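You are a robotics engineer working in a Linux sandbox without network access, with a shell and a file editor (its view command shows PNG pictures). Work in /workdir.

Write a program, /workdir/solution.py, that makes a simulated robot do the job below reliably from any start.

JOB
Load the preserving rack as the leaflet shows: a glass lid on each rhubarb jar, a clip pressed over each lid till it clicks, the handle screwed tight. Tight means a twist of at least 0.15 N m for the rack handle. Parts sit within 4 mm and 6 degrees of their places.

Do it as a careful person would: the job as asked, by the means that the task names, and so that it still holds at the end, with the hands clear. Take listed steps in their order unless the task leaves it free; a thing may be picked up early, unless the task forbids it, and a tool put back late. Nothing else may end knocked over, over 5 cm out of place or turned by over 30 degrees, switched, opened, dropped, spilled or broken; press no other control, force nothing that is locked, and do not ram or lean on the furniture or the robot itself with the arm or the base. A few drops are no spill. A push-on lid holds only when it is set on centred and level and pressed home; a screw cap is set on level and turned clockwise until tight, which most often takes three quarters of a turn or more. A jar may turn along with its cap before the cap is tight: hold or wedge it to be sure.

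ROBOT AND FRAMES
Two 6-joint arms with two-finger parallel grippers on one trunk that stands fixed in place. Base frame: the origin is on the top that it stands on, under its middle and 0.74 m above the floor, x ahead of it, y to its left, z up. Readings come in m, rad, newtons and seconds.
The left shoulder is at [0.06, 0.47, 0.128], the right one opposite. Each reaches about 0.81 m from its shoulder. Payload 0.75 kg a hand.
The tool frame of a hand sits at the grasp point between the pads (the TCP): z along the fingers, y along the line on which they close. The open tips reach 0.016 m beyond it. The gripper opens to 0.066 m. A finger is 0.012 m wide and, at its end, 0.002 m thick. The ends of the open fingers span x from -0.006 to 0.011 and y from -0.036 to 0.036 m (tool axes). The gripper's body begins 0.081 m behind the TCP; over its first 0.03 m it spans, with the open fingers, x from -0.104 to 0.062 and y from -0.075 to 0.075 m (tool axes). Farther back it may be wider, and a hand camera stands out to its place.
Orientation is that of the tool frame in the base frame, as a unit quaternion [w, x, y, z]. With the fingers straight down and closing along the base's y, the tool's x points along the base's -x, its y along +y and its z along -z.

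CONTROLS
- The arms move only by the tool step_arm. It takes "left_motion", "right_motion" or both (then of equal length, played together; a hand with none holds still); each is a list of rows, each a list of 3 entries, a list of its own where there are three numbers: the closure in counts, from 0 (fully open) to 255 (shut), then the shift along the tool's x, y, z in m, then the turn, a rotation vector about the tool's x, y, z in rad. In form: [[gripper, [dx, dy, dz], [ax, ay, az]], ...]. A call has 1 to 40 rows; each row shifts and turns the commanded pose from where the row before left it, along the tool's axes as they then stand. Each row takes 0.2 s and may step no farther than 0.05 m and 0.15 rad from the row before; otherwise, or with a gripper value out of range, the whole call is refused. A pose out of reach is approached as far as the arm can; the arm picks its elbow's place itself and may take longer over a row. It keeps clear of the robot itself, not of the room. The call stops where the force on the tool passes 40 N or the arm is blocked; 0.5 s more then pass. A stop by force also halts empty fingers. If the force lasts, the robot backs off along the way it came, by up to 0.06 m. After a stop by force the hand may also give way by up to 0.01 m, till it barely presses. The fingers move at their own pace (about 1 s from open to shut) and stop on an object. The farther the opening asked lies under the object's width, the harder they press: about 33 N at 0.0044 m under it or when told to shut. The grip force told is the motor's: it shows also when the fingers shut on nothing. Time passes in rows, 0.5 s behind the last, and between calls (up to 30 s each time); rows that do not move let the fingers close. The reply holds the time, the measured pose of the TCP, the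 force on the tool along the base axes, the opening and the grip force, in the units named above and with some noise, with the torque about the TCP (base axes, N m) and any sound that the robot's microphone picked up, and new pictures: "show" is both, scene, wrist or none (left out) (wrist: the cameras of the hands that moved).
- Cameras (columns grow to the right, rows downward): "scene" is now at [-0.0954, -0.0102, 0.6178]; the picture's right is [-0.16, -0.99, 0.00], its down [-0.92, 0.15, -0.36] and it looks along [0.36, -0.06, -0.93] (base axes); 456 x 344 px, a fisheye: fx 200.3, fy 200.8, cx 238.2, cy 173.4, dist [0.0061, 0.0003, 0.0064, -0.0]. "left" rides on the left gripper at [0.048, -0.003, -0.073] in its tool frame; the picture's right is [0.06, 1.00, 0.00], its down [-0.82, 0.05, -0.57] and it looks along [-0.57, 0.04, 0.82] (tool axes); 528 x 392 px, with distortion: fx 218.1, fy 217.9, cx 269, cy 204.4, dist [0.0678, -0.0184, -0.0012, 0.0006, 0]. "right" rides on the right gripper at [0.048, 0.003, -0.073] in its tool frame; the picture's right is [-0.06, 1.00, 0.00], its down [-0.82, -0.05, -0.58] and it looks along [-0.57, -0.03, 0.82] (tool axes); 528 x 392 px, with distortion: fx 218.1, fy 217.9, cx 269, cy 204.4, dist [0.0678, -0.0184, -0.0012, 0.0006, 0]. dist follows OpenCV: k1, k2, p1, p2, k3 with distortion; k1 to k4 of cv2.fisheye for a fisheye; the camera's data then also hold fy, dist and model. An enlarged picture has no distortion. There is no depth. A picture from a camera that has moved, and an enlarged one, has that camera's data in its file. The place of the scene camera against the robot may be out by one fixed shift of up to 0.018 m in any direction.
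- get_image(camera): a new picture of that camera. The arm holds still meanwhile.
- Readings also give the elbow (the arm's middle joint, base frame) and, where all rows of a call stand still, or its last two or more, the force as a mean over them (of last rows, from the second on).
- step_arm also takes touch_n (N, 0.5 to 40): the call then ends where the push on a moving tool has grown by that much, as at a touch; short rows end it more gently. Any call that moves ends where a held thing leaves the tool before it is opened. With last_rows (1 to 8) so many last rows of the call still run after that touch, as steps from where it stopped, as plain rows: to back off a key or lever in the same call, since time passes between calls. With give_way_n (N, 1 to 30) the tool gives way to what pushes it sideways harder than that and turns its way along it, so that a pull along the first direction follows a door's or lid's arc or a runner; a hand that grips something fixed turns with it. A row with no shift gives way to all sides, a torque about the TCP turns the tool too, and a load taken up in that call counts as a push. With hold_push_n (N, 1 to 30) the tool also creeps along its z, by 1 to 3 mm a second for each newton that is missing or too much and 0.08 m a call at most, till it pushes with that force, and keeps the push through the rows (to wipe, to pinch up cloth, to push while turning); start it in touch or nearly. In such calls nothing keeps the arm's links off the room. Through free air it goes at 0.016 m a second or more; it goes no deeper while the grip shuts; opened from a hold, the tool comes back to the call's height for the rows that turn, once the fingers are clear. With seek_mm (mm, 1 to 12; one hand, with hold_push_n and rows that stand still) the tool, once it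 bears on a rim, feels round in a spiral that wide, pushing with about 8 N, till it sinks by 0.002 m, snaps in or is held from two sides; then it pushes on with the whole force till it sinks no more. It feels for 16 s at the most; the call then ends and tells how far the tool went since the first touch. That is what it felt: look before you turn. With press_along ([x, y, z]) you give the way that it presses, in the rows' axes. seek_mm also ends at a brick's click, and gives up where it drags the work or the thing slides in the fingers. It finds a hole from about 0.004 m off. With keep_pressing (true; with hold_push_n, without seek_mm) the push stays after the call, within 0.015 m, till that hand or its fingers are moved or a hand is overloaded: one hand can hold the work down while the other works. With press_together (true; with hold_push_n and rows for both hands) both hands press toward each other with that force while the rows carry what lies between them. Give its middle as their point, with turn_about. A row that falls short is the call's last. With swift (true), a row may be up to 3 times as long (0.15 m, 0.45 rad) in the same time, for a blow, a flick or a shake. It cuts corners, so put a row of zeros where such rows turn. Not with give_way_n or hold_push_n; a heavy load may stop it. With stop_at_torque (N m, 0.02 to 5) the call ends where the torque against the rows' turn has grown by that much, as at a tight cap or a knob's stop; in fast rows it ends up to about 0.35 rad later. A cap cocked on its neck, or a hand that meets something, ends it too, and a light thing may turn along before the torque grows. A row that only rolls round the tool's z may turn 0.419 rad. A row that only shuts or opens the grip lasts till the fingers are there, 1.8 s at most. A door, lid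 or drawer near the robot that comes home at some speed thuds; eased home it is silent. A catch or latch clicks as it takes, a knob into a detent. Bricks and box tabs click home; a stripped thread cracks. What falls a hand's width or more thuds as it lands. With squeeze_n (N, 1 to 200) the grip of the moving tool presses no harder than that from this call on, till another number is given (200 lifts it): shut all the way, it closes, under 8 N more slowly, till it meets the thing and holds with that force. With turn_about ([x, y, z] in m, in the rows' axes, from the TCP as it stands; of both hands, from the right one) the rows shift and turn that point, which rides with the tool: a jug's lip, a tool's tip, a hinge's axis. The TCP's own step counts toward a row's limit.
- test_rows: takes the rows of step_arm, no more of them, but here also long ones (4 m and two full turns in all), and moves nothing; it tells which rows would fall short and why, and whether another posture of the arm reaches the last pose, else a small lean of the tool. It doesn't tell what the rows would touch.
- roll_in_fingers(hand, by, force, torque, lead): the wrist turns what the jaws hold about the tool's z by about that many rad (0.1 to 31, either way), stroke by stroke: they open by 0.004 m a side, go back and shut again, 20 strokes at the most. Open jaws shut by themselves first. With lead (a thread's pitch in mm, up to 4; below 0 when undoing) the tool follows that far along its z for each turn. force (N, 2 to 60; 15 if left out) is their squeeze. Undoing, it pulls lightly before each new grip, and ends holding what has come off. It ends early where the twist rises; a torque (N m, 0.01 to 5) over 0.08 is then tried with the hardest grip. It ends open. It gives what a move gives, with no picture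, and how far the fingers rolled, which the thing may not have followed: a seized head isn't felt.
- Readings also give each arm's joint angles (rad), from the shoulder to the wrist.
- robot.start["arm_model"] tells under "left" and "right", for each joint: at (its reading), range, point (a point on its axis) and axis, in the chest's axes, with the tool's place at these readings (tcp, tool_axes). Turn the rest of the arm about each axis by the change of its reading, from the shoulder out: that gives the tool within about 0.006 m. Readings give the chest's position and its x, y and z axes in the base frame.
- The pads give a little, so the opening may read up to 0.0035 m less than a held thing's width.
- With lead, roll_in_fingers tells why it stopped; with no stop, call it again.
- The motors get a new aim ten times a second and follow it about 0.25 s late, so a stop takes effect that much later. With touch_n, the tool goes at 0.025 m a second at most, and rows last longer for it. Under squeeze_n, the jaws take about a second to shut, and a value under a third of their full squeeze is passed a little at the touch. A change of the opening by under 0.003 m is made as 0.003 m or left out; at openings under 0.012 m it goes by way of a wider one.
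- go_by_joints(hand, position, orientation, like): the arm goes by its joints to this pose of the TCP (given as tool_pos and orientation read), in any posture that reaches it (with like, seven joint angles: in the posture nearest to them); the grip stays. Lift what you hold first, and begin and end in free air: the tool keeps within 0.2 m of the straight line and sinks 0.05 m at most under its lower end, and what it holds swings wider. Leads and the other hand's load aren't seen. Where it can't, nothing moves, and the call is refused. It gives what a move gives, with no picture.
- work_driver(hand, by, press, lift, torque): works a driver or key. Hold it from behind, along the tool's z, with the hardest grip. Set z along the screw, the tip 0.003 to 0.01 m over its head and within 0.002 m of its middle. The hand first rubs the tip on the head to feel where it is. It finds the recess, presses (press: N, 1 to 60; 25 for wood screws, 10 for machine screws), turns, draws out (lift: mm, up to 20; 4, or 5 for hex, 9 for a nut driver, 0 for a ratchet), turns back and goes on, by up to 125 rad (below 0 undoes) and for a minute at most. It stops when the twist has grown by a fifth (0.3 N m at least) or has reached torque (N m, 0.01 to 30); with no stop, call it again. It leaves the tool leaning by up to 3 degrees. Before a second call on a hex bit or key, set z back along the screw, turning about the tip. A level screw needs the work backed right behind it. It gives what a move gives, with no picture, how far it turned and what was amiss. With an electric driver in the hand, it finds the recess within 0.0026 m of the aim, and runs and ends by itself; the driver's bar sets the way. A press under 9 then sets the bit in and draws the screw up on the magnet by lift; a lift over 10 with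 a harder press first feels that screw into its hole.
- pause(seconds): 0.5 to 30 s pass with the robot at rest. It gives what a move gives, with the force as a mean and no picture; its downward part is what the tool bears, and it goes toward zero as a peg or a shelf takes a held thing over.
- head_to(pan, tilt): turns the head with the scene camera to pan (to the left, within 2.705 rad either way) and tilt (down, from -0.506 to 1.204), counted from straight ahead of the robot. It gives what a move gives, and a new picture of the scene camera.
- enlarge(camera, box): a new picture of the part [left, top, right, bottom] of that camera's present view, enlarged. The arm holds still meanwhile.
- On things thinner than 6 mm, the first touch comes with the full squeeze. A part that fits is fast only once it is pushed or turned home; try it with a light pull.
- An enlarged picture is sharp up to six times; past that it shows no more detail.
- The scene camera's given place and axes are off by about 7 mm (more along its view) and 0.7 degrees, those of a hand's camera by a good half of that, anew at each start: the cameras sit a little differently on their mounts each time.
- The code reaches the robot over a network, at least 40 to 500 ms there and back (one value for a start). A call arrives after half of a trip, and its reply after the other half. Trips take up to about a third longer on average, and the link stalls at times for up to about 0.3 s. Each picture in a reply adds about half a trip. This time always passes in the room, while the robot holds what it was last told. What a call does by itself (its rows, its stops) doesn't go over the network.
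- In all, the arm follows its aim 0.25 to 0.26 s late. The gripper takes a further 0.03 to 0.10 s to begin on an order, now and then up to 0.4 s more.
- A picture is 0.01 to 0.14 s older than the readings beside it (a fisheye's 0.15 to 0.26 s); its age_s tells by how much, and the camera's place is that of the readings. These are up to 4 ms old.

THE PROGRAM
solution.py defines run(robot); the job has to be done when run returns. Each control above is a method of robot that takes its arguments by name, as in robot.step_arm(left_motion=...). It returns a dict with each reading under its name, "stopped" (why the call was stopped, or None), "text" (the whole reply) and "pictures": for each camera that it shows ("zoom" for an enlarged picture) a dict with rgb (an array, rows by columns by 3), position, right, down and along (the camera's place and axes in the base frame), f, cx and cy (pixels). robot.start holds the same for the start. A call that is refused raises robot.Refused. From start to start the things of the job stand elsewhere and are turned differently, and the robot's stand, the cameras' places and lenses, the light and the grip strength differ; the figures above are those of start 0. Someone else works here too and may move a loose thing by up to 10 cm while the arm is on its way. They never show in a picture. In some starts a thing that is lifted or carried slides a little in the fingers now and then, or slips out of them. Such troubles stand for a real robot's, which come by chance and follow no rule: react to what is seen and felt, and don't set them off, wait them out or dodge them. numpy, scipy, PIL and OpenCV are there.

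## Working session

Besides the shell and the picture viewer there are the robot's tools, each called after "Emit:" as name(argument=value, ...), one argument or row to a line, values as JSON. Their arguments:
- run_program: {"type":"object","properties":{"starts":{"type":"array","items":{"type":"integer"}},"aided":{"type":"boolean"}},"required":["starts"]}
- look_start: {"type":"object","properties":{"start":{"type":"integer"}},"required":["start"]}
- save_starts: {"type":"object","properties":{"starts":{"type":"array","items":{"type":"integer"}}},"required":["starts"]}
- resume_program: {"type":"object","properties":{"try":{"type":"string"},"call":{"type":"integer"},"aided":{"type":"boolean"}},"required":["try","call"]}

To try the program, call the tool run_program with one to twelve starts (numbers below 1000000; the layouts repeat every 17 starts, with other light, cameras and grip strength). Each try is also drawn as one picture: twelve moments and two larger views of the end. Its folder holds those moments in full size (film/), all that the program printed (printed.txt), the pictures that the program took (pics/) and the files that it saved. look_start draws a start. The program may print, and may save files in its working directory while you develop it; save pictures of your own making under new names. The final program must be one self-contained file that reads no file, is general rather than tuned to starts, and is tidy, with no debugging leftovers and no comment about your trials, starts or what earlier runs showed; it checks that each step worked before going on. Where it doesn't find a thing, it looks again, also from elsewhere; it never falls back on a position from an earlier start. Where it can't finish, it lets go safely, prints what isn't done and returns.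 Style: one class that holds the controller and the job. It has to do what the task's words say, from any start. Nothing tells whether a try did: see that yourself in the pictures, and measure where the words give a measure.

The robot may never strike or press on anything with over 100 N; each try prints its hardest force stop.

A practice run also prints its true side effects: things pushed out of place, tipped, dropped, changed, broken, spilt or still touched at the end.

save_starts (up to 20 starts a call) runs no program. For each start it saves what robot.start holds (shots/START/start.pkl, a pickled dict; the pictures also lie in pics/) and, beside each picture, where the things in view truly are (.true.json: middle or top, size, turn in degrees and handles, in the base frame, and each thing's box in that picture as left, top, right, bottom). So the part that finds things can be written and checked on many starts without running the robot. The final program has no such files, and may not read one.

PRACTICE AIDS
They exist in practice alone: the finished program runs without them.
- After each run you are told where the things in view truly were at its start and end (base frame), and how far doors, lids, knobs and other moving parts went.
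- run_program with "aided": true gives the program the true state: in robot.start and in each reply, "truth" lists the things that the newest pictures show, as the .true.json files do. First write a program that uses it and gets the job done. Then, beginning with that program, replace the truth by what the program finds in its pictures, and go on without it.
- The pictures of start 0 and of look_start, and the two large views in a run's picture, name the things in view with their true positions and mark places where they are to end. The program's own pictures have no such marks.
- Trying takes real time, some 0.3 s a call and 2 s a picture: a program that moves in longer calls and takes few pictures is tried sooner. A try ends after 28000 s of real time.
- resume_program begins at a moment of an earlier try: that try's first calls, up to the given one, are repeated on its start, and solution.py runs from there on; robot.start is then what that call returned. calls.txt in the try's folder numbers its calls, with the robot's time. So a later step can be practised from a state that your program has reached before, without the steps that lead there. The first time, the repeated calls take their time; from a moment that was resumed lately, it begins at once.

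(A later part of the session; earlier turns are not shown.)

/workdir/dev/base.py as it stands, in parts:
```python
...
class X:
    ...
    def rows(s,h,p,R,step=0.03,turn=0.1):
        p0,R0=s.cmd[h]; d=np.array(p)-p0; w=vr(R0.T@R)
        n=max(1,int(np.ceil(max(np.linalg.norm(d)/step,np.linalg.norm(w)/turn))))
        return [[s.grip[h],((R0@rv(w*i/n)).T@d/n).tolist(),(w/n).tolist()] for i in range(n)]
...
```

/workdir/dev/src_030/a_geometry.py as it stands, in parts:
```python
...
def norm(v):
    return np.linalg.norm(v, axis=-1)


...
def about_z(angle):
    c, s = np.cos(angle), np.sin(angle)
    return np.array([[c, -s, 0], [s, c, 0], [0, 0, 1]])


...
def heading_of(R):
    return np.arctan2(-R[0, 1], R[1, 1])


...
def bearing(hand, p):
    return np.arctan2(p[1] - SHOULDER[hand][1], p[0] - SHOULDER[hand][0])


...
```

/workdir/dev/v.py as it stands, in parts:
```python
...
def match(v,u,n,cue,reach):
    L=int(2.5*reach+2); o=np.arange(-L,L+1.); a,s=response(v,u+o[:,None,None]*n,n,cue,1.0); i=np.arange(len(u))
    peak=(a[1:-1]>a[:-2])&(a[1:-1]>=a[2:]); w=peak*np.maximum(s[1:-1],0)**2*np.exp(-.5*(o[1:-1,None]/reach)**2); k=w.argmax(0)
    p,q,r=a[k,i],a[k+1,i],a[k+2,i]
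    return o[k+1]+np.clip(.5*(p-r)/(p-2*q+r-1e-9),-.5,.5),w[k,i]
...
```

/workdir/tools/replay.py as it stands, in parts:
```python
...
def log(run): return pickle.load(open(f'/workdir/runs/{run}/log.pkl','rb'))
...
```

```bash
cd /workdir; cat > tools/rel.py <<'E'
import sys; sys.path.insert(0,'/workdir/tools')
import replay as r, numpy as np, solution as S
run,a,b=sys.argv[1],int(sys.argv[2]),int(sys.argv[3]); L=r.log(run)
for i in range(a-1,b):
    e=L[i][2]; T=e.get('truth') or []
    if 'left_tool_pos' not in e: continue
    p=np.array(e['left_tool_pos']); w,x,y,z=e['left_orientation']; R=S.Rotation.from_quat([x,y,z,w]).as_matrix(); H=S.about_z(S.heading_of(R)).T
    def near(n,q): return min([t for t in T if t['name']==n],key=lambda t:S.norm(np.array(t['centre'])-q))
    c=near('spring clip',p); cc=np.array(c['centre']); j=near('rhubarb jar',cc); l=near('glass lid',cc)
    jj=np.array(j['centre'])
    print(i+1,'tcp',H@p*1e3,'clip-jar',H@(cc-jj)*1e3,'tilt',c['tilt'],'lid-jar',H@(np.array(l['centre'])-jj)*1e3,l['tilt'],'jar',jj*1e3,j['tilt'],'F',H@np.array(e['left_ft_force']),'head %.0f bear %.0f'%(np.degrees(S.heading_of(R)),np.degrees(S.bearing('left',p))),'snap'*('snap' in e['text']))
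E
python3 tools/rel.py 030_start71 531 545;  python3 tools/rel.py 030_start112 505 518; python3 tools/rel.py 024_start44 576 590;  python3 tools/rel.py 029_start81 474 486
```

```text
531 tcp [304.6 339.  146.7] clip-jar [ 0.  0. 72.] tilt 4 lid-jar [ 0.  0. 40.] 0 jar [437. 126.  45.] 0 F [-3.9  0.1  1.3] head -31 bear -42 
532 tcp [304.5 340.5 146.2] clip-jar [ 0.3  1.4 72. ] tilt 4 lid-jar [ 0.  0. 40.] 0 jar [437. 126.  45.] 0 F [ 4.8 -1.7  5.1] head -31 bear -42 
533 tcp [306.  340.4 140.5] clip-jar [ 0.3  1.4 66. ] tilt 4 lid-jar [ 0.  0. 40.] 0 jar [437. 126.  45.] 0 F [5.8 0.  4.9] head -31 bear -42 
534 tcp [306.6 340.1 132.2] clip-jar [ 1.2  1.9 57. ] tilt 4 lid-jar [ 0.9  0.5 40. ] 0 jar [437. 126.  45.] 0 F [ 4.4 -1.3  5.5] head -31 bear -42 
535 tcp [306.  340.4 122.3] clip-jar [ 0.3  1.4 48. ] tilt 4 lid-jar [ 0.3  1.4 40. ] 0 jar [437. 126.  45.] 0 F [ 6.5 -0.9  4.7] head -31 bear -42 
536 tcp [306.1 340.4 120.5] clip-jar [ 1.2  1.9 46. ] tilt 4 lid-jar [ 0.3  1.4 40. ] 0 jar [437. 126.  45.] 0 F [ 6.4 -1.8  9. ] head -31 bear -42 
537 tcp [306.7 340.  119.6] clip-jar [ 1.2  1.9 45. ] tilt 2 lid-jar [ 0.3  1.4 40. ] 0 jar [437. 126.  45.] 0 F [ 7.3 -1.5  9.8] head -31 bear -42 
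538 tcp [306.5 339.8 118.4] clip-jar [ 2.6  1.6 44. ] tilt 0 lid-jar [ 0.3  1.4 40. ] 0 jar [437. 126.  45.] 0 F [13.8 -2.5 16.4] head -31 bear -42 
539 tcp [306.8 339.7 118.3] clip-jar [ 2.6  1.6 44. ] tilt 0 lid-jar [ 0.3  1.4 40. ] 0 jar [437. 126.  45.] 0 F [12.6 -1.7 17.6] head -31 bear -42 
540 tcp [306.8 339.9 117.6] clip-jar [ 2.6  1.6 45. ] tilt 1 lid-jar [ 0.3  1.4 41. ] 0 jar [437. 126.  44.] 0 F [ 6.5 -1.5 18.9] head -31 bear -42 
541 tcp [305.9 341.4 114.2] clip-jar [ 3.1  0.7 44. ] tilt 0 lid-jar [ 0.3  1.4 41. ] 0 jar [437. 126.  44.] 0 F [ 6.6 -0.8 27.2] head -32 bear -42 
542 tcp [305.2 342.1 114.1] clip-jar [ 3.9  1.3 44. ] tilt 0 lid-jar [ 0.3  1.4 41. ] 0 jar [437. 126.  44.] 0 F [ 7.3  0.  35.3] head -32 bear -42 
543 tcp [303.7 341.5 137.2] clip-jar [ 0.9  0.5 44. ] tilt 1 lid-jar [ 1.2  1.9 40. ] 1 jar [438. 126.  67.] 1 F [-18.    1.9  -8.7] head -32 bear -42 snap
544 tcp [300.6 342.1 138.1] clip-jar [ 1.4 -0.3 43. ] tilt 2 lid-jar [ 1.7  1.1 40. ] 2 jar [435. 129.  68.] 2 F [-21.3   2.8  -8.3] head -32 bear -42 
545 tcp [305.7 339.3 160.4] clip-jar [ 2.2  0.2 44. ] tilt 3 lid-jar [ 3.1  0.7 40. ] 3 jar [435. 128.  90.] 3 F [-22.5   2.6  -9.8] head -31 bear -42 
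505 tcp [151.6 413.4 142.6] clip-jar [ 1.1  1.7 71. ] tilt 4 lid-jar [ 0.  0. 40.] 0 jar [426. 111.  45.] 0 F [4.5 1.2 4.5] head -56 bear -45 
506 tcp [151.  413.7 136. ] clip-jar [ 1.9  1.1 64. ] tilt 4 lid-jar [ 0.  0. 40.] 0 jar [426. 111.  45.] 0 F [4.2 1.3 3.8] head -56 bear -45 
507 tcp [151.4 413.6 130.6] clip-jar [ 1.9  1.1 59. ] tilt 4 lid-jar [ 0.  0. 40.] 0 jar [426. 111.  45.] 0 F [3.4 1.2 4.7] head -56 bear -45 
508 tcp [151.2 413.1 119. ] clip-jar [ 1.4  0.3 47. ] tilt 4 lid-jar [ 0.  0. 40.] 0 jar [426. 111.  45.] 0 F [5.3 1.5 4.5] head -56 bear -45 
509 tcp [151.1 413.1 118.6] clip-jar [ 1.4  0.3 47. ] tilt 4 lid-jar [ 0.  0. 40.] 0 jar [426. 111.  45.] 0 F [-5.2 -1.2  0.7] head -56 bear -45 
510 tcp [152.  413.4 116.7] clip-jar [ 2.8  0.6 45. ] tilt 3 lid-jar [ 1.4  0.3 40. ] 1 jar [426. 111.  45.] 1 F [16.   2.2  7.9] head -56 bear -45 
511 tcp [151.7 413.5 115.3] clip-jar [ 2.8  0.6 44. ] tilt 3 lid-jar [ 0.6  0.8 40. ] 0 jar [426. 111.  45.] 0 F [12.4  1.6  7.3] head -56 bear -45 
512 tcp [152.9 413.3 115.1] clip-jar [ 2.8  0.6 43. ] tilt 3 lid-jar [ 1.4  0.3 40. ] 0 jar [426. 111.  45.] 0 F [ 3.4  0.4 11. ] head -56 bear -45 
513 tcp [154.2 412.9 114.8] clip-jar [ 4.2  0.8 43. ] tilt 2 lid-jar [ 1.4  0.3 40. ] 1 jar [426. 111.  45.] 1 F [ 8.7  0.4 18.7] head -56 bear -45 
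514 tcp [154.4 412.9 114.7] clip-jar [ 4.7  1.7 43. ] tilt 1 lid-jar [ 1.9  1.1 40. ] 1 jar [426. 110.  45.] 1 F [ 5.8 -0.9 27.7] head -56 bear -45 
515 tcp [155.3 412.6 112.6] clip-jar [ 4.7  1.7 43. ] tilt 1 lid-jar [ 1.9  1.1 40. ] 1 jar [426. 110.  45.] 1 F [ 5.6  0.1 35.4] head -56 bear -45 
516 tcp [153.6 413.6 138.1] clip-jar [ 3.3  1.4 69. ] tilt 2 lid-jar [ 0.6  0.8 40. ] 0 jar [426. 111.  45.] 0 F [-15.5  -2.   -5.2] head -56 bear -45 
517 tcp [151.3 413.2 141.9] clip-jar [ 0.6  0.8 73. ] tilt 3 lid-jar [ 0.6  0.8 40. ] 0 jar [426. 111.  45.] 0 F [-18.3  -3.3  -5.3] head -56 bear -45 
518 tcp [152.  413.2 160.8] clip-jar [ 0.6  0.8 92. ] tilt 4 lid-jar [ 0.6  0.8 40. ] 0 jar [426. 111.  45.] 0 F [-18.2  -4.4  -6.3] head -56 bear -45 
576 tcp [154.5 411.7 145.4] clip-jar [ 2.8  0.5 75. ] tilt 0 lid-jar [ 1.4  0.3 40. ] 0 jar [426. 111.  45.] 0 F [-2.9 -0.4 -1.3] head -56 bear -45 
577 tcp [156.6 412.2 140.4] clip-jar [ 4.2  0.8 70. ] tilt 1 lid-jar [ 1.4  0.3 40. ] 0 jar [426. 111.  45.] 0 F [8.6 1.7 4.1] head -56 bear -45 
578 tcp [154.9 412.2 129.7] clip-jar [ 4.2  0.8 59. ] tilt 1 lid-jar [ 1.4  0.3 40. ] 0 jar [426. 111.  45.] 0 F [7.7 1.7 2.9] head -56 bear -45 
579 tcp [154.9 412.1 119.5] clip-jar [ 4.2  0.8 49. ] tilt 0 lid-jar [ 1.4  0.3 40. ] 0 jar [426. 111.  45.] 0 F [2.9 0.8 4.4] head -56 bear -45 
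580 tcp [157.  411.4 117.8] clip-jar [ 4.2  0.8 47. ] tilt 0 lid-jar [ 1.4  0.3 40. ] 0 jar [426. 111.  45.] 0 F [14.6  3.7  2.9] head -56 bear -45 
581 tcp [157.1 411.5 117.1] clip-jar [ 4.2  0.8 46. ] tilt 1 lid-jar [ 1.4  0.3 40. ] 0 jar [426. 111.  45.] 0 F [11.5  1.8  0.6] head -56 bear -45 
582 tcp [157.6 411.6 116.6] clip-jar [ 5.   0.2 46. ] tilt 1 lid-jar [ 1.4  0.3 40. ] 0 jar [426. 111.  45.] 0 F [15.9  3.   2.6] head -56 bear -45 
583 tcp [158.2 411.9 114.7] clip-jar [ 6.9  1.3 44. ] tilt 3 lid-jar [ 1.9  1.1 40. ] 1 jar [426. 110.  45.] 1 F [ 7.   0.8 17.9] head -56 bear -45 
584 tcp [161.  411.6 114.1] clip-jar [ 6.9  1.3 43. ] tilt 2 lid-jar [ 2.8  0.5 40. ] 3 jar [427. 109.  46.] 3 F [ 1.3 -0.3 27.2] head -56 bear -45 
585 tcp [161.9 411.6 114.5] clip-jar [ 7.8  0.8 44. ] tilt 2 lid-jar [ 2.8  0.5 40. ] 3 jar [427. 109.  46.] 3 F [ 2.8 -1.7 34.7] head -56 bear -45 
586 tcp [161.  413.1 120.6] clip-jar [ 9.7  1.9 50. ] tilt 1 lid-jar [ 1.9  1.1 40. ] 1 jar [426. 111.  45.] 1 F [-16.9  -5.   -4.1] head -56 bear -45 
587 tcp [157.5 413.  124. ] clip-jar [ 6.4  0.5 54. ] tilt 2 lid-jar [ 1.4  0.3 40. ] 0 jar [426. 111.  45.] 0 F [-16.7  -3.4  -3.3] head -56 bear -45 
588 tcp [153.4 413.1 159.8] clip-jar [ 1.4  0.3 90. ] tilt 4 lid-jar [ 1.4  0.3 40. ] 0 jar [426. 111.  45.] 0 F [-17.   -3.1  -5. ] head -56 bear -45 
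474 tcp [ 76.1 388.4 132.3] clip-jar [ 2.  1. 61.] tilt 0 lid-jar [ 0.6  0.8 40. ] 0 jar [356. 166.  45.] 0 F [1.4 0.8 5.3] head -54 bear -45 
475 tcp [ 74.7 388.2 125. ] clip-jar [ 2.8  0.5 54. ] tilt 0 lid-jar [ 0.6  0.8 40. ] 0 jar [356. 166.  45.] 0 F [ 0.8 -0.1  4.8] head -54 bear -46 
476 tcp [ 73.7 388.3 120.3] clip-jar [ 2.8  0.5 49. ] tilt 0 lid-jar [ 0.6  0.8 40. ] 0 jar [356. 166.  45.] 0 F [1.5 0.8 4. ] head -55 bear -46 
477 tcp [ 73.6 388.1 117.2] clip-jar [ 2.8  0.5 46. ] tilt 0 lid-jar [ 0.6  0.8 40. ] 0 jar [356. 166.  45.] 0 F [1.2 0.4 4.5] head -55 bear -46 
478 tcp [ 74.3 388.7 114.6] clip-jar [ 2.8  0.5 43. ] tilt 0 lid-jar [ 1.4  0.2 40. ] 0 jar [356. 166.  45.] 0 F [0.  1.2 5.8] head -55 bear -46 
479 tcp [ 74.4 388.6 114.5] clip-jar [ 3.4  1.3 43. ] tilt 0 lid-jar [ 1.4  0.2 40. ] 0 jar [356. 166.  45.] 0 F [ 1.9  0.4 11.2] head -55 bear -46 
480 tcp [ 74.1 388.8 114.4] clip-jar [ 4.2  0.7 43. ] tilt 0 lid-jar [ 1.4  0.2 40. ] 0 jar [356. 166.  45.] 0 F [ 3.8  0.7 17.3] head -55 bear -46 
481 tcp [ 74.1 388.8 114.4] clip-jar [ 4.2  0.7 44. ] tilt 0 lid-jar [ 1.4  0.2 41. ] 0 jar [356. 166.  44.] 0 F [ 3.8  1.1 17.8] head -55 bear -46 
482 tcp [ 74.8 389.  113.8] clip-jar [ 4.2  0.7 43. ] tilt 0 lid-jar [ 1.4  0.2 40. ] 0 jar [356. 166.  45.] 0 F [-1.7 -0.4 24.9] head -55 bear -46 
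483 tcp [ 76.1 388.8 111.7] clip-jar [ 4.2  0.7 43. ] tilt 0 lid-jar [ 1.4  0.2 40. ] 1 jar [356. 166.  45.] 1 F [-3.2 -0.5 32. ] head -54 bear -46 
484 tcp [ 77.8 388.3 132.1] clip-jar [ 3.4  1.3 64. ] tilt 2 lid-jar [ 1.4  0.2 40. ] 0 jar [356. 166.  45.] 0 F [ 0.2  0.5 -5.9] head -54 bear -46 
485 tcp [ 75.2 388.1 137.4] clip-jar [ 0.6  0.8 69. ] tilt 3 lid-jar [ 1.4  0.2 40. ] 0 jar [356. 166.  45.] 0 F [-10.   -1.1  -3.6] head -54 bear -46 
486 tcp [ 70.9 387.7 163.8] clip-jar [-1.4 -0.2 95. ] tilt 3 lid-jar [ 1.4  0.2 40. ] 0 jar [356. 166.  45.] 0 F [13.9  1.2  1.4] head -55 bear -46 
```

```bash
cd /workdir; cat > tools/press.py <<'E'
import sys,glob,re,collections; sys.path.insert(0,'/workdir/tools')
import replay as r, numpy as np, solution as S
def rel(L,i):
    while 'left_tool_pos' not in L[i][2]: i-=1
    e=L[i][2]; T=e.get('truth') or []
    p=np.array(e['left_tool_pos']); w,x,y,z=e['left_orientation']; R=S.Rotation.from_quat([x,y,z,w]).as_matrix(); H=S.about_z(S.heading_of(R)).T
    def near(n,q): return min([t for t in T if t['name']==n],key=lambda t:S.norm(np.array(t['centre'])-q))
    c=near('spring clip',p); cc=np.array(c['centre']); j=near('rhubarb jar',cc); l=near('glass lid',cc)
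    return H@(cc-np.array(j['centre']))*1e3,H@(cc-np.array(l['centre']))*1e3,c['tilt'],e['left_ft_force'][2],'snap' in e['text']
C=collections.Counter(); rows=[]
for f in sorted(sum([glob.glob('/workdir/runs/%s*/notes.txt'%p) for p in sys.argv[1:]],[])):
    run=f.split('/')[3]; L=r.log(run); over=False; seq=[]
    for l in open(f):
        if re.match(r'\d+ over clip',l): over=True; seq=[]
        m=re.match(r'(\d+) lowered (\S+)',l)
        if m and over: over=False; i=int(m[1]); seq=[rel(L,i-1)]; rows.append((run,i,float(m[2]),seq,any('snap' in e[2]['text'] for e in L[i-8:i])))
        m=re.match(r'(\d+) pressed (\d+) (\w+)',l)
        if m: seq.append(rel(L,int(m[1])-1))
for run,i,over,seq,early in rows:
    k='early' if early else ('none' if not seq[-1][4] else len(seq)-1); C[k]+=1
    if k not in('early',1) and seq[0][0][2]<50: print(run,i,over,k,*['| j %.1f %.1f %.0f l %.1f t%d F%.0f'%(*s[0],S.norm(s[1][:2]),s[2],s[3]) for s in seq])
print(C)
A=np.array([[*seq[0][0],S.norm(seq[0][0][:2]),seq[1][3]] for run,i,over,seq,early in rows if not early and len(seq)==2 and seq[1][4]]); print(A.mean(0),A.std(0),np.sort(A[:,3])[-12:],np.sort(A[:,4])[[0,1,2,-3,-2,-1]])
E
python3 tools/press.py 024 025 026 029 030
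```

```text
024_start43 380 1.9 2 | j 0.0 0.0 45 l 1.4 t1 F16 | j 0.6 -0.8 45 l 1.0 t1 F16 | j 0.0 0.0 44 l 1.0 t1 F26
024_start43 519 -0.5 2 | j 0.8 0.6 44 l 1.4 t1 F8 | j 0.6 -0.8 45 l 1.0 t1 F17 | j 0.0 0.0 44 l 1.0 t0 F25
024_start43 586 2.2 2 | j 0.6 -0.8 45 l 1.0 t0 F18 | j 1.4 -0.2 45 l 1.0 t1 F17 | j 0.0 0.0 44 l 1.0 t0 F24
024_start44 364 0.1 2 | j 0.0 0.0 46 l 1.0 t1 F2 | j 1.4 0.3 44 l 1.0 t1 F17 | j 1.4 0.3 44 l 2.0 t1 F27
024_start44 439 -0.5 2 | j 0.0 0.0 44 l 0.0 t0 F16 | j 0.8 -0.6 45 l 1.0 t0 F18 | j 0.0 0.0 44 l 0.0 t0 F26
024_start44 507 1.0 2 | j 0.5 0.8 44 l 1.0 t0 F11 | j 0.5 0.8 44 l 1.4 t0 F16 | j 1.4 0.3 44 l 1.0 t1 F26
024_start44 582 2.6 none | j 5.0 0.2 46 l 3.6 t1 F3 | j 6.9 1.3 44 l 5.0 t3 F18 | j 6.9 1.3 43 l 4.2 t2 F27 | j 7.8 0.8 44 l 5.0 t2 F35
024_start44 601 2.0 2 | j 1.1 1.7 45 l 0.0 t2 F9 | j 1.9 1.1 45 l 0.0 t2 F18 | j 1.4 0.3 44 l 1.0 t2 F26
024_start45 416 -0.7 2 | j 0.2 -1.4 44 l 0.0 t1 F12 | j 0.0 0.0 44 l 1.0 t0 F17 | j 0.0 0.0 43 l 1.0 t0 F26
024_start45 496 -1.3 2 | j 0.6 0.8 44 l 0.0 t0 F16 | j 0.6 0.8 44 l 0.0 t1 F17 | j 0.8 -0.6 43 l 1.0 t0 F26
024_start45 567 -0.6 2 | j 1.4 0.2 44 l 1.0 t1 F16 | j 0.6 0.8 45 l 1.4 t1 F17 | j 0.0 0.0 44 l 1.0 t1 F24
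024_start46 357 0.8 2 | j 0.7 0.7 44 l 0.0 t0 F16 | j 0.7 0.7 44 l 0.0 t0 F18 | j 0.0 0.0 43 l 1.0 t0 F25
024_start46 423 0.2 2 | j 0.7 -0.7 45 l 1.0 t2 F4 | j 2.1 -0.7 44 l 1.0 t4 F17 | j 1.4 -0.0 44 l 1.0 t4 F20
024_start46 493 1.6 2 | j 0.7 0.7 44 l 0.0 t1 F18 | j 0.7 0.7 45 l 0.0 t1 F18 | j 1.4 -0.0 44 l 0.0 t1 F24
024_start46 565 -0.5 2 | j 0.7 0.7 44 l 0.0 t1 F16 | j 0.7 0.7 45 l 0.0 t1 F18 | j 0.7 0.7 43 l 0.0 t0 F27
024_start47 371 -1.7 2 | j 1.4 0.2 44 l 0.0 t2 F12 | j 1.4 0.2 44 l 0.0 t2 F18 | j 0.6 0.8 43 l 1.0 t2 F24
024_start47 440 0.6 2 | j 1.4 0.2 45 l 0.0 t1 F16 | j 1.4 0.2 45 l 0.0 t1 F17 | j 1.4 0.2 44 l 1.0 t1 F24
024_start47 511 1.8 2 | j 0.8 -0.6 44 l 0.0 t1 F14 | j 0.8 -0.6 44 l 0.0 t0 F17 | j 1.4 0.2 44 l 1.0 t1 F25
024_start47 587 1.5 none | j 2.6 1.9 44 l 2.2 t2 F13 | j 2.6 1.9 43 l 2.2 t2 F18 | j 3.4 1.3 43 l 2.8 t2 F24 | j 4.8 1.5 43 l 4.2 t3 F34
024_start47 607 1.2 2 | j 0.6 0.8 44 l 0.0 t2 F13 | j 1.4 0.2 44 l 1.0 t2 F17 | j 0.6 0.8 44 l 0.0 t2 F27
024_start49 434 -0.9 2 | j 0.0 0.0 44 l 1.0 t0 F14 | j 1.4 -0.1 45 l 1.4 t0 F19 | j 0.0 0.0 44 l 1.0 t0 F27
024_start49 504 -0.3 2 | j 0.8 0.7 44 l 1.0 t0 F16 | j 0.0 0.0 45 l 1.4 t1 F19 | j 1.4 -0.1 43 l 1.0 t1 F28
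024_start51 430 -0.7 2 | j -1.6 1.1 43 l 1.0 t1 F9 | j 1.4 0.3 44 l 2.2 t0 F18 | j 1.1 1.6 43 l 2.2 t0 F28
024_start51 506 0.4 2 | j 0.8 -0.6 44 l 1.4 t0 F14 | j 0.0 0.0 45 l 1.0 t1 F19 | j 0.0 0.0 44 l 1.0 t0 F28
024_start51 579 -0.9 2 | j -2.2 0.3 43 l 1.4 t1 F18 | j -3.0 0.9 44 l 2.2 t1 F19 | j 0.0 0.0 44 l 1.0 t1 F27
024_start51 660 0.4 2 | j 0.6 0.8 44 l 1.4 t0 F15 | j 0.6 0.8 45 l 1.4 t0 F20 | j 0.0 0.0 44 l 0.0 t0 F28
024_start54 350 -0.1 2 | j 0.5 -0.9 44 l 1.0 t1 F14 | j 1.4 -0.4 45 l 1.4 t2 F18 | j 0.5 -0.9 44 l 1.0 t1 F26
024_start54 486 1.5 2 | j 0.0 0.0 44 l 1.0 t1 F12 | j 0.5 -0.9 45 l 2.0 t0 F19 | j 0.0 0.0 44 l 0.0 t0 F27
024_start54 557 -2.3 2 | j 0.0 0.0 44 l 0.0 t0 F16 | j 0.9 0.5 45 l 1.0 t1 F19 | j 0.0 0.0 44 l 0.0 t0 F28
024_start55 351 0.6 2 | j 0.9 -0.5 45 l 1.0 t2 F9 | j 1.4 0.4 45 l 2.2 t2 F18 | j 1.4 0.4 44 l 1.0 t1 F26
024_start55 419 1.0 2 | j 0.0 0.0 44 l 1.0 t0 F11 | j 0.0 0.0 45 l 1.0 t1 F18 | j 0.0 0.0 44 l 1.4 t0 F27
024_start55 492 0.1 2 | j 1.4 0.3 44 l 1.4 t2 F16 | j 1.4 0.4 45 l 1.4 t2 F19 | j 0.5 0.9 43 l 1.0 t1 F26
024_start56 440 -1.5 2 | j 1.4 0.3 44 l 0.0 t2 F14 | j 0.0 0.0 45 l 0.0 t2 F19 | j 0.0 0.0 44 l 0.0 t1 F28
024_start56 509 -0.4 2 | j 0.6 0.8 44 l 1.0 t0 F16 | j 0.0 0.0 44 l 1.4 t0 F20 | j 0.0 0.0 43 l 1.4 t1 F27
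024_start56 583 1.6 2 | j 0.0 0.0 44 l 0.0 t1 F13 | j 0.5 0.8 44 l 1.0 t0 F18 | j 0.5 0.8 43 l 0.0 t1 F26
024_start56 653 0.9 2 | j 1.4 0.3 45 l 0.0 t0 F10 | j 1.4 0.3 44 l 0.0 t0 F18 | j 1.4 0.3 44 l 0.0 t1 F24
025_start50 378 0.0 2 | j 0.4 -0.9 45 l 1.0 t1 F16 | j 0.4 -0.9 45 l 1.0 t1 F17 | j 0.0 0.0 44 l 0.0 t1 F25
025_start50 436 0.5 2 | j 1.3 -0.5 44 l 1.0 t0 F16 | j 1.3 -0.5 44 l 1.4 t0 F18 | j 1.3 -0.5 43 l 0.0 t1 F26
025_start50 493 4.5 2 | j 2.2 -0.1 45 l 1.0 t1 F18 | j 1.3 -0.5 45 l 1.0 t1 F18 | j 1.3 -0.5 44 l 1.0 t1 F26
025_start50 548 4.3 2 | j 1.3 -0.5 44 l 1.0 t1 F15 | j 0.9 0.4 44 l 1.0 t1 F17 | j 0.0 0.0 43 l 1.4 t1 F26
025_start58 356 0.9 2 | j 1.4 -0.0 44 l 1.0 t1 F13 | j 1.4 -0.0 45 l 1.0 t1 F18 | j 0.0 0.0 43 l 1.0 t0 F25
025_start58 419 0.2 2 | j -0.0 -1.4 44 l 1.0 t1 F14 | j 0.7 -0.7 45 l 1.4 t1 F18 | j 0.0 0.0 43 l 1.4 t1 F26
025_start58 480 0.8 2 | j 0.0 0.0 45 l 1.0 t1 F8 | j 1.4 -0.0 44 l 1.0 t1 F17 | j 0.7 -0.7 43 l 1.0 t1 F25
025_start58 535 -1.0 2 | j 0.7 -0.7 44 l 0.0 t1 F13 | j 1.4 0.0 44 l 1.0 t1 F18 | j 0.7 0.7 43 l 1.0 t1 F27
025_start60 346 -0.1 2 | j 0.6 -0.8 44 l 1.0 t1 F12 | j 1.4 -0.2 45 l 1.4 t1 F19 | j 0.0 0.0 43 l 0.0 t0 F26
025_start60 402 -1.8 2 | j 1.4 -0.1 44 l 1.4 t0 F13 | j 0.0 0.0 45 l 0.0 t0 F18 | j 0.0 0.0 44 l 0.0 t0 F27
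025_start60 461 0.5 2 | j 0.0 0.0 45 l 1.0 t1 F16 | j 0.8 0.6 45 l 1.4 t1 F17 | j 0.0 0.0 43 l 0.0 t0 F25
025_start60 516 -0.3 2 | j 0.8 0.6 44 l 0.0 t1 F8 | j 1.4 -0.1 45 l 1.0 t1 F17 | j 0.0 0.0 43 l 1.0 t0 F25
025_start63 371 0.6 2 | j 0.7 0.7 44 l 1.0 t0 F12 | j 0.7 -0.7 45 l 1.0 t0 F18 | j 0.0 0.0 43 l 1.0 t0 F26
025_start63 431 -1.4 2 | j 0.7 -0.7 44 l 1.0 t0 F15 | j 0.0 0.0 45 l 1.0 t1 F19 | j 0.0 0.0 43 l 1.0 t0 F27
025_start63 497 1.5 2 | j 0.7 -0.7 44 l 0.0 t0 F12 | j 0.7 0.7 45 l 1.0 t1 F20 | j 0.7 0.7 43 l 1.0 t0 F26
025_start63 557 0.8 2 | j 0.7 0.7 44 l 1.4 t1 F15 | j 0.7 -0.7 45 l 2.2 t1 F18 | j 0.7 0.7 44 l 1.4 t0 F27
025_start64 329 -0.7 2 | j 1.4 0.2 44 l 1.4 t0 F17 | j 1.4 0.2 45 l 1.4 t0 F18 | j 0.0 0.0 43 l 1.0 t0 F25
025_start64 362 4.8 2 | j 1.4 0.3 44 l 1.0 t0 F15 | j 1.4 0.3 44 l 1.0 t0 F17 | j 0.6 0.8 44 l 1.4 t1 F25
025_start64 423 0.4 2 | j 0.6 0.8 44 l 0.0 t2 F17 | j 1.4 0.2 44 l 1.0 t2 F17 | j 0.6 0.8 43 l 1.0 t2 F25
025_start64 483 -1.2 2 | j 0.8 -0.6 44 l 0.0 t0 F16 | j 0.8 -0.6 44 l 0.0 t0 F17 | j 0.0 0.0 43 l 1.0 t0 F25
025_start68 452 -0.6 2 | j 0.8 -0.6 44 l 1.4 t0 F17 | j 0.6 0.8 45 l 1.0 t0 F20 | j 0.0 0.0 44 l 1.0 t0 F27
025_start68 636 -0.9 2 | j 0.0 0.0 45 l 0.0 t1 F5 | j 0.8 -0.6 44 l 1.0 t1 F18 | j 0.8 -0.6 43 l 1.0 t0 F28
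025_start72 440 -0.0 2 | j 0.0 0.0 45 l 0.0 t2 F11 | j 0.5 0.9 45 l 0.0 t2 F17 | j 0.0 0.0 43 l 1.0 t2 F27
025_start72 504 0.4 2 | j 0.5 0.9 44 l 1.0 t1 F15 | j 0.0 0.0 45 l 0.0 t1 F18 | j 0.0 0.0 43 l 0.0 t0 F26
025_start72 564 1.6 2 | j 0.9 -0.5 44 l 1.0 t2 F18 | j 1.4 0.4 45 l 1.4 t2 F18 | j 0.0 0.0 43 l 1.0 t2 F26
025_start72 627 0.3 2 | j 0.0 0.0 44 l 1.0 t1 F13 | j 0.0 0.0 45 l 1.4 t1 F19 | j 0.9 -0.5 43 l 1.0 t1 F27
025_start73 372 0.1 2 | j 1.4 0.3 45 l 1.0 t1 F14 | j 0.0 0.0 44 l 1.0 t0 F19 | j 0.0 0.0 43 l 0.0 t0 F26
025_start73 432 0.0 2 | j -0.6 -0.8 45 l 1.0 t1 F6 | j 1.4 0.3 44 l 1.4 t2 F18 | j 0.6 0.8 44 l 1.0 t0 F27
025_start73 489 -0.3 2 | j 0.0 0.0 44 l 0.0 t1 F12 | j 1.4 0.3 45 l 1.4 t1 F18 | j 0.0 0.0 44 l 0.0 t0 F28
025_start73 548 1.3 2 | j 0.0 0.0 44 l 1.0 t0 F11 | j 0.6 0.8 45 l 1.0 t0 F19 | j 0.0 0.0 43 l 0.0 t0 F28
026_start57 354 1.4 2 | j 0.0 0.0 45 l 0.0 t0 F16 | j 0.0 0.0 45 l 1.0 t1 F17 | j 0.0 0.0 44 l 1.0 t0 F26
026_start57 413 1.7 2 | j 0.4 -0.9 45 l 1.0 t1 F7 | j 1.3 -0.5 45 l 1.4 t0 F20 | j 0.0 0.0 43 l 0.0 t0 F26
026_start57 467 2.9 2 | j 1.8 -1.3 45 l 1.0 t2 F14 | j 0.4 -0.9 45 l 1.0 t1 F18 | j 0.5 -0.9 44 l 1.0 t1 F25
026_start57 524 1.4 2 | j 1.3 -0.5 45 l 1.4 t1 F16 | j 1.3 -0.5 45 l 1.4 t1 F17 | j 0.0 0.0 44 l 0.0 t1 F24
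026_start76 396 1.8 2 | j 0.9 -0.4 45 l 1.0 t3 F8 | j 0.9 -0.4 44 l 1.0 t0 F19 | j 1.3 0.6 44 l 1.0 t1 F26
026_start76 456 2.6 2 | j 0.4 0.9 44 l 0.0 t0 F8 | j 1.3 0.6 44 l 0.0 t0 F16 | j 0.9 -0.4 43 l 1.0 t0 F27
026_start76 522 1.9 2 | j 0.9 -0.4 45 l 1.0 t0 F18 | j 0.0 0.0 45 l 1.0 t0 F18 | j 0.9 -0.4 44 l 1.4 t1 F27
026_start76 577 3.0 2 | j 0.9 -0.4 45 l 1.0 t1 F17 | j 0.9 -0.4 45 l 1.0 t2 F18 | j 0.9 -0.4 44 l 1.0 t1 F30
026_start83 411 -0.1 2 | j 1.4 -0.1 44 l 1.4 t1 F15 | j 0.0 0.0 45 l 0.0 t1 F18 | j 0.0 0.0 43 l 0.0 t0 F26
026_start83 471 -1.7 2 | j 0.8 0.6 45 l 1.4 t1 F9 | j 0.8 0.6 45 l 1.4 t1 F18 | j 0.8 0.6 43 l 1.4 t0 F27
026_start83 530 0.3 2 | j 0.8 0.6 44 l 0.0 t0 F16 | j 0.0 0.0 45 l 1.4 t1 F18 | j 0.0 0.0 44 l 1.0 t0 F25
029_start110 373 0.4 2 | j 0.4 0.9 46 l 0.0 t0 F3 | j 0.9 -0.4 44 l 0.0 t1 F17 | j 0.4 0.9 44 l 1.0 t1 F27
029_start110 436 0.8 2 | j 0.0 0.0 44 l 1.0 t2 F15 | j 0.3 0.9 44 l 1.0 t0 F17 | j 0.0 0.0 43 l 0.0 t0 F26
029_start110 500 2.6 2 | j 0.4 0.9 45 l 0.0 t1 F16 | j 0.4 0.9 44 l 1.0 t1 F19 | j 0.0 0.0 44 l 1.0 t1 F27
029_start110 558 2.1 2 | j 0.4 0.9 44 l 0.0 t1 F14 | j 0.0 0.0 44 l 1.0 t0 F18 | j 0.4 0.9 44 l 0.0 t1 F27
029_start113 394 -1.1 2 | j 1.4 0.2 45 l 1.0 t1 F12 | j 0.8 -0.6 45 l 0.0 t1 F18 | j 0.0 0.0 43 l 0.0 t0 F28
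029_start113 456 -0.4 2 | j 0.6 0.8 44 l 1.4 t0 F17 | j 0.6 0.8 44 l 1.4 t0 F19 | j 0.8 -0.6 43 l 1.0 t0 F26
029_start113 514 -1.4 2 | j 0.0 0.0 44 l 0.0 t2 F15 | j 1.4 0.2 44 l 1.4 t1 F16 | j 0.0 0.0 43 l 1.0 t0 F26
029_start113 576 -1.3 2 | j 0.8 -0.6 44 l 1.0 t0 F13 | j 0.8 -0.6 45 l 1.0 t0 F18 | j 0.0 0.0 44 l 1.0 t0 F25
029_start117 402 -0.8 2 | j 0.7 0.7 44 l 1.4 t0 F15 | j 0.0 0.0 45 l 1.4 t1 F19 | j 0.0 0.0 44 l 1.4 t0 F25
029_start117 456 -1.7 2 | j 0.0 0.0 44 l 0.0 t0 F10 | j 0.0 0.0 45 l 1.0 t1 F20 | j 0.8 0.7 44 l 0.0 t1 F28
029_start117 510 2.6 2 | j 0.0 0.0 45 l 1.0 t2 F8 | j 0.8 0.7 44 l 0.0 t1 F18 | j 0.0 0.0 44 l 1.0 t1 F27
029_start117 570 3.4 none | j 3.7 1.8 43 l 3.6 t1 F16 | j 3.7 1.8 43 l 3.6 t1 F19 | j 4.3 1.0 43 l 3.6 t1 F27 | j 4.3 1.0 43 l 3.6 t2 F36
029_start117 590 7.2 none | j 6.5 1.6 45 l 4.5 t1 F19 | j 5.9 2.4 44 l 3.6 t1 F18 | j 7.3 2.2 43 l 4.5 t1 F28 | j 8.7 2.1 44 l 5.0 t2 F36
029_start117 606 10.2 none | j 8.1 2.9 46 l 7.2 t1 F16 | j 8.7 2.1 46 l 8.6 t1 F19 | j 9.5 2.7 46 l 8.1 t4 F28 | j 12.3 2.5 45 l 9.4 t6 F36
029_start117 621 8.6 none | j 7.3 2.3 44 l 5.0 t3 F18 | j 7.3 2.3 44 l 5.0 t3 F18 | j 8.7 2.2 44 l 5.8 t4 F27 | j 8.7 2.2 44 l 5.8 t5 F36
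029_start117 681 0.3 2 | j 0.0 0.0 44 l 1.0 t0 F16 | j 1.4 -0.1 44 l 1.0 t0 F22 | j 1.4 -0.1 44 l 1.0 t1 F26
029_start121 344 -2.7 2 | j -0.8 0.5 44 l 1.0 t1 F15 | j 0.5 0.8 44 l 1.0 t1 F17 | j 0.0 0.0 43 l 1.0 t0 F25
029_start121 405 0.9 2 | j 0.0 0.0 45 l 1.4 t1 F12 | j 1.4 0.3 44 l 1.0 t1 F17 | j 0.9 -0.5 44 l 0.0 t1 F26
029_start121 467 0.8 2 | j 0.0 0.0 44 l 0.0 t1 F15 | j 0.8 -0.5 45 l 1.0 t1 F19 | j 0.0 0.0 44 l 1.0 t1 F25
029_start121 526 0.4 2 | j 0.0 0.0 45 l 0.0 t1 F14 | j 1.4 0.3 44 l 1.0 t0 F18 | j 0.8 -0.5 43 l 1.0 t0 F26
029_start65 426 -0.8 2 | j 0.0 0.0 44 l 0.0 t2 F14 | j 0.8 0.6 44 l 1.4 t2 F17 | j 0.0 0.0 44 l 1.0 t0 F27
029_start65 487 -0.6 2 | j 0.0 0.0 45 l 1.0 t2 F8 | j 1.4 -0.3 44 l 1.0 t2 F17 | j 0.0 0.0 43 l 1.4 t0 F26
029_start65 547 1.1 2 | j 0.8 0.6 44 l 0.0 t0 F16 | j 0.8 0.6 45 l 0.0 t0 F19 | j 0.0 0.0 43 l 1.0 t0 F26
029_start65 603 0.6 2 | j 0.0 0.0 44 l 1.0 t2 F14 | j 1.4 -0.3 45 l 1.0 t3 F18 | j 0.0 0.0 44 l 1.0 t2 F26
029_start67 350 1.3 2 | j 0.4 -0.9 44 l 1.0 t0 F14 | j 0.0 0.0 45 l 1.0 t0 F19 | j 0.4 -0.9 43 l 1.0 t0 F26
029_start67 412 -0.4 2 | j 0.9 0.4 44 l 0.0 t1 F13 | j 0.4 -0.9 44 l 0.0 t1 F19 | j 0.0 0.0 43 l 1.0 t1 F28
029_start67 467 0.9 2 | j 0.9 0.4 44 l 0.0 t0 F17 | j 0.9 0.4 45 l 0.0 t0 F20 | j 0.0 0.0 43 l 1.4 t0 F25
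029_start67 524 1.3 2 | j 0.0 0.0 44 l 1.0 t2 F13 | j 1.3 -0.5 44 l 2.2 t1 F20 | j 0.0 0.0 44 l 0.0 t0 F27
029_start78 369 0.9 2 | j 1.4 0.3 44 l 0.0 t2 F14 | j 1.4 0.3 44 l 1.0 t3 F18 | j 0.5 0.9 44 l 0.0 t2 F26
029_start78 427 0.9 2 | j 0.9 -0.5 44 l 1.0 t0 F15 | j 0.5 0.8 45 l 1.0 t0 F18 | j 0.0 0.0 44 l 0.0 t0 F25
029_start78 487 3.7 2 | j 1.9 1.2 45 l 1.0 t1 F18 | j 0.5 0.8 45 l 1.0 t1 F17 | j 1.4 0.3 44 l 0.0 t2 F26
029_start78 546 2.1 none | j 3.6 0.1 44 l 2.8 t0 F11 | j 2.2 -0.2 43 l 2.2 t0 F19 | j 3.6 0.1 43 l 2.8 t0 F27 | j 3.6 0.1 43 l 2.8 t0 F34
029_start78 568 0.9 none | j 0.8 -0.5 44 l 1.0 t2 F9
029_start81 358 1.9 2 | j 1.4 0.2 46 l 1.4 t1 F2 | j 1.4 0.2 45 l 0.0 t1 F19 | j 1.4 0.2 44 l 0.0 t2 F26
029_start81 415 0.8 2 | j 0.6 0.8 44 l 1.4 t0 F14 | j 0.8 -0.6 45 l 1.0 t1 F18 | j 0.0 0.0 44 l 1.0 t1 F24
029_start81 480 -1.0 none | j 4.2 0.7 43 l 2.8 t0 F17 | j 4.2 0.7 44 l 2.8 t0 F18 | j 4.2 0.7 43 l 2.8 t0 F25 | j 4.2 0.7 43 l 2.8 t0 F32
029_start81 499 0.8 2 | j 1.4 0.2 44 l 0.0 t0 F17 | j 1.4 0.2 44 l 0.0 t1 F17 | j 1.4 0.2 43 l 0.0 t0 F24
029_start81 563 0.7 none | j 2.8 0.6 44 l 2.2 t1 F9 | j 3.6 0.0 43 l 2.8 t0 F17 | j 3.6 0.0 43 l 2.8 t0 F27 | j 4.2 0.8 43 l 2.2 t0 F35
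029_start81 580 1.2 2 | j 1.9 1.1 45 l 0.0 t1 F15 | j 1.9 1.1 45 l 1.4 t1 F20 | j 1.4 0.3 44 l 1.4 t0 F26
029_start82 398 -0.9 2 | j 0.0 0.0 44 l 1.4 t0 F16 | j 0.5 -0.8 45 l 1.0 t1 F18 | j 0.0 0.0 44 l 0.0 t0 F25
029_start82 457 0.4 2 | j 0.0 0.0 45 l 1.0 t1 F9 | j 0.0 0.0 44 l 1.0 t0 F13 | j 0.0 0.0 43 l 1.4 t0 F26
029_start82 516 -0.2 2 | j 0.0 0.0 44 l 0.0 t0 F14 | j 1.4 -0.3 45 l 1.4 t1 F16 | j 0.0 0.0 44 l 0.0 t0 F24
029_start82 576 -0.9 2 | j 0.0 0.0 44 l 0.0 t0 F15 | j 0.0 0.0 44 l 1.0 t1 F18 | j 0.0 0.0 43 l 1.0 t0 F25
030_start112 339 -0.2 2 | j 1.4 0.3 44 l 1.0 t1 F15 | j 0.5 0.8 44 l 1.0 t0 F19 | j 0.0 0.0 44 l 0.0 t1 F26
030_start112 398 1.4 2 | j 1.4 0.3 45 l 1.0 t1 F17 | j 0.0 0.0 44 l 1.0 t1 F18 | j 0.0 0.0 44 l 1.0 t1 F27
030_start112 454 2.3 2 | j 0.5 0.8 45 l 0.0 t1 F8 | j 0.5 0.8 44 l 0.0 t0 F17 | j 1.4 0.3 44 l 1.0 t1 F27
030_start112 512 2.2 none | j 2.8 0.6 43 l 1.4 t3 F11 | j 4.2 0.8 43 l 2.8 t2 F19 | j 4.7 1.7 43 l 2.8 t1 F28 | j 4.7 1.7 43 l 2.8 t1 F35
030_start112 529 2.2 none | j 2.8 0.5 44 l 1.4 t2 F16 | j 3.3 1.4 43 l 2.2 t2 F17 | j 3.3 1.4 43 l 2.2 t1 F27 | j 4.2 0.8 43 l 3.2 t0 F33
030_start112 545 18.1 none | j 4.2 0.8 43 l 0.0 t4 F12
030_start112 554 18.3 none | j 3.6 -0.1 44 l 1.0 t5 F20
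030_start134 398 0.2 2 | j 0.0 0.0 44 l 1.0 t0 F16 | j 0.6 -0.8 44 l 0.0 t0 F18 | j 0.0 0.0 44 l 1.0 t1 F25
030_start134 453 0.9 2 | j -0.8 -0.7 45 l 0.0 t1 F4 | j 1.4 -0.1 44 l 1.0 t1 F18 | j 0.0 0.0 44 l 1.0 t0 F28
030_start134 509 1.6 2 | j 0.7 0.7 44 l 0.0 t0 F18 | j 1.4 -0.1 44 l 1.0 t0 F17 | j 0.7 0.7 43 l 1.0 t1 F25
030_start134 571 0.5 2 | j 0.8 0.7 44 l 1.0 t0 F16 | j 0.8 0.7 44 l 1.0 t0 F20 | j 0.7 -0.8 43 l 1.0 t1 F27
030_start71 425 0.3 2 | j 0.0 0.0 44 l 0.0 t1 F14 | j 0.0 0.0 45 l 0.0 t1 F18 | j 0.0 0.0 44 l 0.0 t1 F29
030_start71 481 2.0 2 | j 0.0 0.0 44 l 1.4 t1 F14 | j 0.5 -0.9 45 l 1.4 t1 F19 | j 0.5 -0.9 44 l 1.0 t1 F25
030_start71 539 2.2 none | j 2.6 1.6 44 l 2.2 t0 F18 | j 2.6 1.6 45 l 2.2 t1 F19 | j 3.1 0.7 44 l 2.8 t0 F27 | j 3.9 1.3 44 l 3.6 t0 F35
030_start71 559 16.1 none | j 5.0 -0.5 43 l 1.4 t6 F21
030_start71 574 16.9 none | j 5.0 -0.5 44 l 1.4 t7 F17
030_start71 595 16.5 none | j 5.0 -0.5 43 l 1.4 t7 F17
030_start77 428 1.2 2 | j 0.0 0.0 44 l 1.0 t1 F11 | j 0.0 0.0 45 l 1.0 t1 F17 | j 0.0 0.0 44 l 1.0 t0 F27
030_start77 492 1.2 2 | j 1.4 -0.1 45 l 1.0 t1 F11 | j 1.4 -0.1 44 l 1.0 t0 F16 | j 0.0 0.0 43 l 1.0 t0 F26
030_start77 556 2.2 2 | j 1.4 -0.2 44 l 0.0 t1 F13 | j 1.4 -0.2 44 l 1.0 t0 F17 | j 0.0 0.0 43 l 1.4 t0 F25
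030_start77 613 2.6 2 | j 0.0 0.0 45 l 0.0 t1 F5 | j 1.4 -0.1 45 l 1.4 t1 F18 | j 0.0 0.0 44 l 0.0 t0 F26
030_start80 366 2.0 2 | j -1.4 -0.0 46 l 2.0 t4 F7 | j 0.0 0.0 45 l 1.0 t0 F18 | j 0.0 0.0 43 l 1.0 t0 F26
030_start80 431 -0.2 2 | j 0.7 -0.7 45 l 0.0 t1 F3 | j 1.4 -0.0 44 l 1.0 t0 F17 | j 0.0 0.0 44 l 1.0 t1 F27
030_start80 491 0.6 2 | j 0.7 0.7 44 l 1.0 t0 F14 | j 0.0 0.0 45 l 0.0 t0 F17 | j 0.0 0.0 44 l 1.0 t0 F26
030_start80 545 0.9 2 | j 0.7 0.7 44 l 1.0 t0 F14 | j 0.7 0.7 45 l 1.0 t0 F19 | j 0.7 0.7 44 l 1.0 t0 F27
030_start89 359 -0.0 2 | j 1.4 0.3 44 l 1.0 t0 F17 | j 1.4 0.4 44 l 1.0 t0 F19 | j 1.4 0.4 44 l 1.0 t2 F26
030_start89 422 1.0 2 | j 1.4 0.4 44 l 0.0 t1 F14 | j 1.4 0.4 44 l 0.0 t0 F18 | j 0.5 0.9 43 l 1.0 t0 F25
030_start89 477 0.8 2 | j 0.5 0.9 44 l 0.0 t0 F15 | j 1.4 0.4 44 l 1.0 t0 F17 | j 0.0 0.0 43 l 0.0 t0 F25
030_start89 534 4.9 2 | j -1.4 -0.4 45 l 1.0 t2 F6 | j -0.5 -0.9 45 l 1.0 t1 F18 | j -2.2 0.2 43 l 1.0 t3 F26
030_start98 366 -0.7 2 | j 0.0 0.0 44 l 1.4 t0 F15 | j 0.0 0.0 44 l 1.4 t0 F18 | j 0.0 0.0 44 l 1.0 t0 F26
030_start98 435 -0.3 none | j 2.8 0.5 43 l 1.4 t1 F13 | j 3.6 -0.1 43 l 2.2 t0 F18 | j 3.6 -0.1 43 l 2.2 t0 F26 | j 3.6 -0.1 43 l 2.2 t0 F34
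030_start98 453 1.0 2 | j 1.4 0.2 45 l 0.0 t1 F14 | j 1.4 0.2 45 l 0.0 t1 F17 | j 0.0 0.0 43 l 1.4 t0 F25
030_start98 517 1.6 2 | j 1.4 0.2 45 l 0.0 t1 F7 | j 1.4 0.2 45 l 0.0 t1 F18 | j 1.4 0.2 44 l 0.0 t1 F26
030_start98 576 1.8 2 | j 0.6 0.8 45 l 1.0 t1 F13 | j 0.6 0.8 44 l 1.0 t0 F18 | j 0.6 0.8 44 l 1.0 t1 F26
Counter({2: 137, 'none': 19, 1: 2, 'early': 1})Traceback (most recent call last):
  File "/workdir/tools/press.py", line 23, in <module>
    A=np.array([[*seq[0][0],S.norm(seq[0][0][:2]),seq[1][3]] for run,i,over,seq,early in rows if not early and len(seq)==2 and seq[1][4]]); print(A.mean(0),A.std(0),np.sort(A[:,3])[-12:],np.sort(A[:,4])[[0,1,2,-3,-2,-1]])
                                                                                                                                                                                           ~~~~~~~~~~~~~~~^^^^^^^^^^^^^^^^^^
IndexError: index 2 is out of bounds for axis 0 with size 2
```

```bash
cd /workdir; cat > tools/hov.py <<'E'
import sys,glob,re; sys.path.insert(0,'/workdir/tools')
import replay as r, numpy as np, solution as S
np.set_printoptions(precision=2,suppress=True,linewidth=150)
rows=[]
for f in sorted(sum([glob.glob('/workdir/runs/%s*/notes.txt'%p) for p in sys.argv[1:]],[])):
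    run=f.split('/')[3]; L=r.log(run); H=[]
    for l in open(f):
        if re.match(r'\d+ grip clip',l): H=[]
        m=re.match(r'(\d+) held clip shift \[([^\]]*)\] turn \[([^\]]*)\] q (\S+)',l)
        if m: H.append([*np.array(m[2].split(),float)[[0,2]],float(m[3].split()[1]),float(m[4])])
        m=re.match(r'(\d+) over clip \[([^\]]*)\]',l)
        if m and len(H)==3:
            i=int(m[1])-1; D=[]
            for k in i,i+1,i+2:
                e=L[k][2]; T=e['truth']; p=np.array(e['left_tool_pos']); w,x,y,z=e['left_orientation']; R=S.Rotation.from_quat([x,y,z,w]).as_matrix(); A=S.about_z(S.heading_of(R)).T
                def near(n,q): return min([t for t in T if t['name']==n],key=lambda t:S.norm(np.array(t['centre'])-q))
                c=near('spring clip',p); cc=np.array(c['centre']); j=near('rhubarb jar',cc); D.append([*(A@(cc-j['centre'])*1e3),c['tilt']])
            D=np.array(D); est=A@np.array(m[2].split(),float)
            rows.append([*np.ravel(H),D[0,0],D[0,1],D[0,2]-43-est[2],D[0,3],D[2,0],D[2,1],est[0]]); H=[]
X=np.array(rows); N='x1 z1 t1 q1 x2 z2 t2 q2 x3 z3 t3 q3 along across dz tilt along2 across2 est'.split(); C=np.corrcoef(X.T)
print(len(X))
for k,n in enumerate(N): print('%8s %5.2f %5.2f  corr along2 %5.2f tilt %5.2f'%(n,X[:,k].mean(),X[:,k].std(),C[k,16],C[k,15]))
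E
python3 tools/hov.py 025 026 029 030
```

```text
108
      x1 -1.23  0.83  corr along2  0.02 tilt  0.13
      z1  0.70  1.03  corr along2 -0.14 tilt  0.19
      t1 -0.29  0.73  corr along2  0.01 tilt -0.18
      q1  0.42  0.07  corr along2  0.03 tilt -0.23
      x2 -0.27  0.54  corr along2  0.15 tilt -0.07
      z2  0.73  0.97  corr along2 -0.04 tilt  0.36
      t2 -0.06  0.60  corr along2  0.07 tilt -0.55
      q2  0.41  0.06  corr along2 -0.05 tilt -0.11
      x3 -0.16  0.37  corr along2  0.13 tilt -0.35
      z3  0.29  0.37  corr along2 -0.15 tilt  0.01
      t3  0.12  0.50  corr along2 -0.03 tilt -0.31
      q3  0.42  0.06  corr along2 -0.02 tilt -0.15
   along -0.20  0.95  corr along2  0.77 tilt -0.05
  across  0.42  0.93  corr along2 -0.02 tilt  0.11
      dz  0.68  1.39  corr along2 -0.30 tilt -0.33
    tilt  1.33  1.05  corr along2 -0.05 tilt  1.00
  along2  0.01  1.24  corr along2  1.00 tilt -0.05
 across2  0.42  1.06  corr along2  0.00 tilt  0.13
     est -0.00  0.40  corr along2  0.27 tilt  0.18
```

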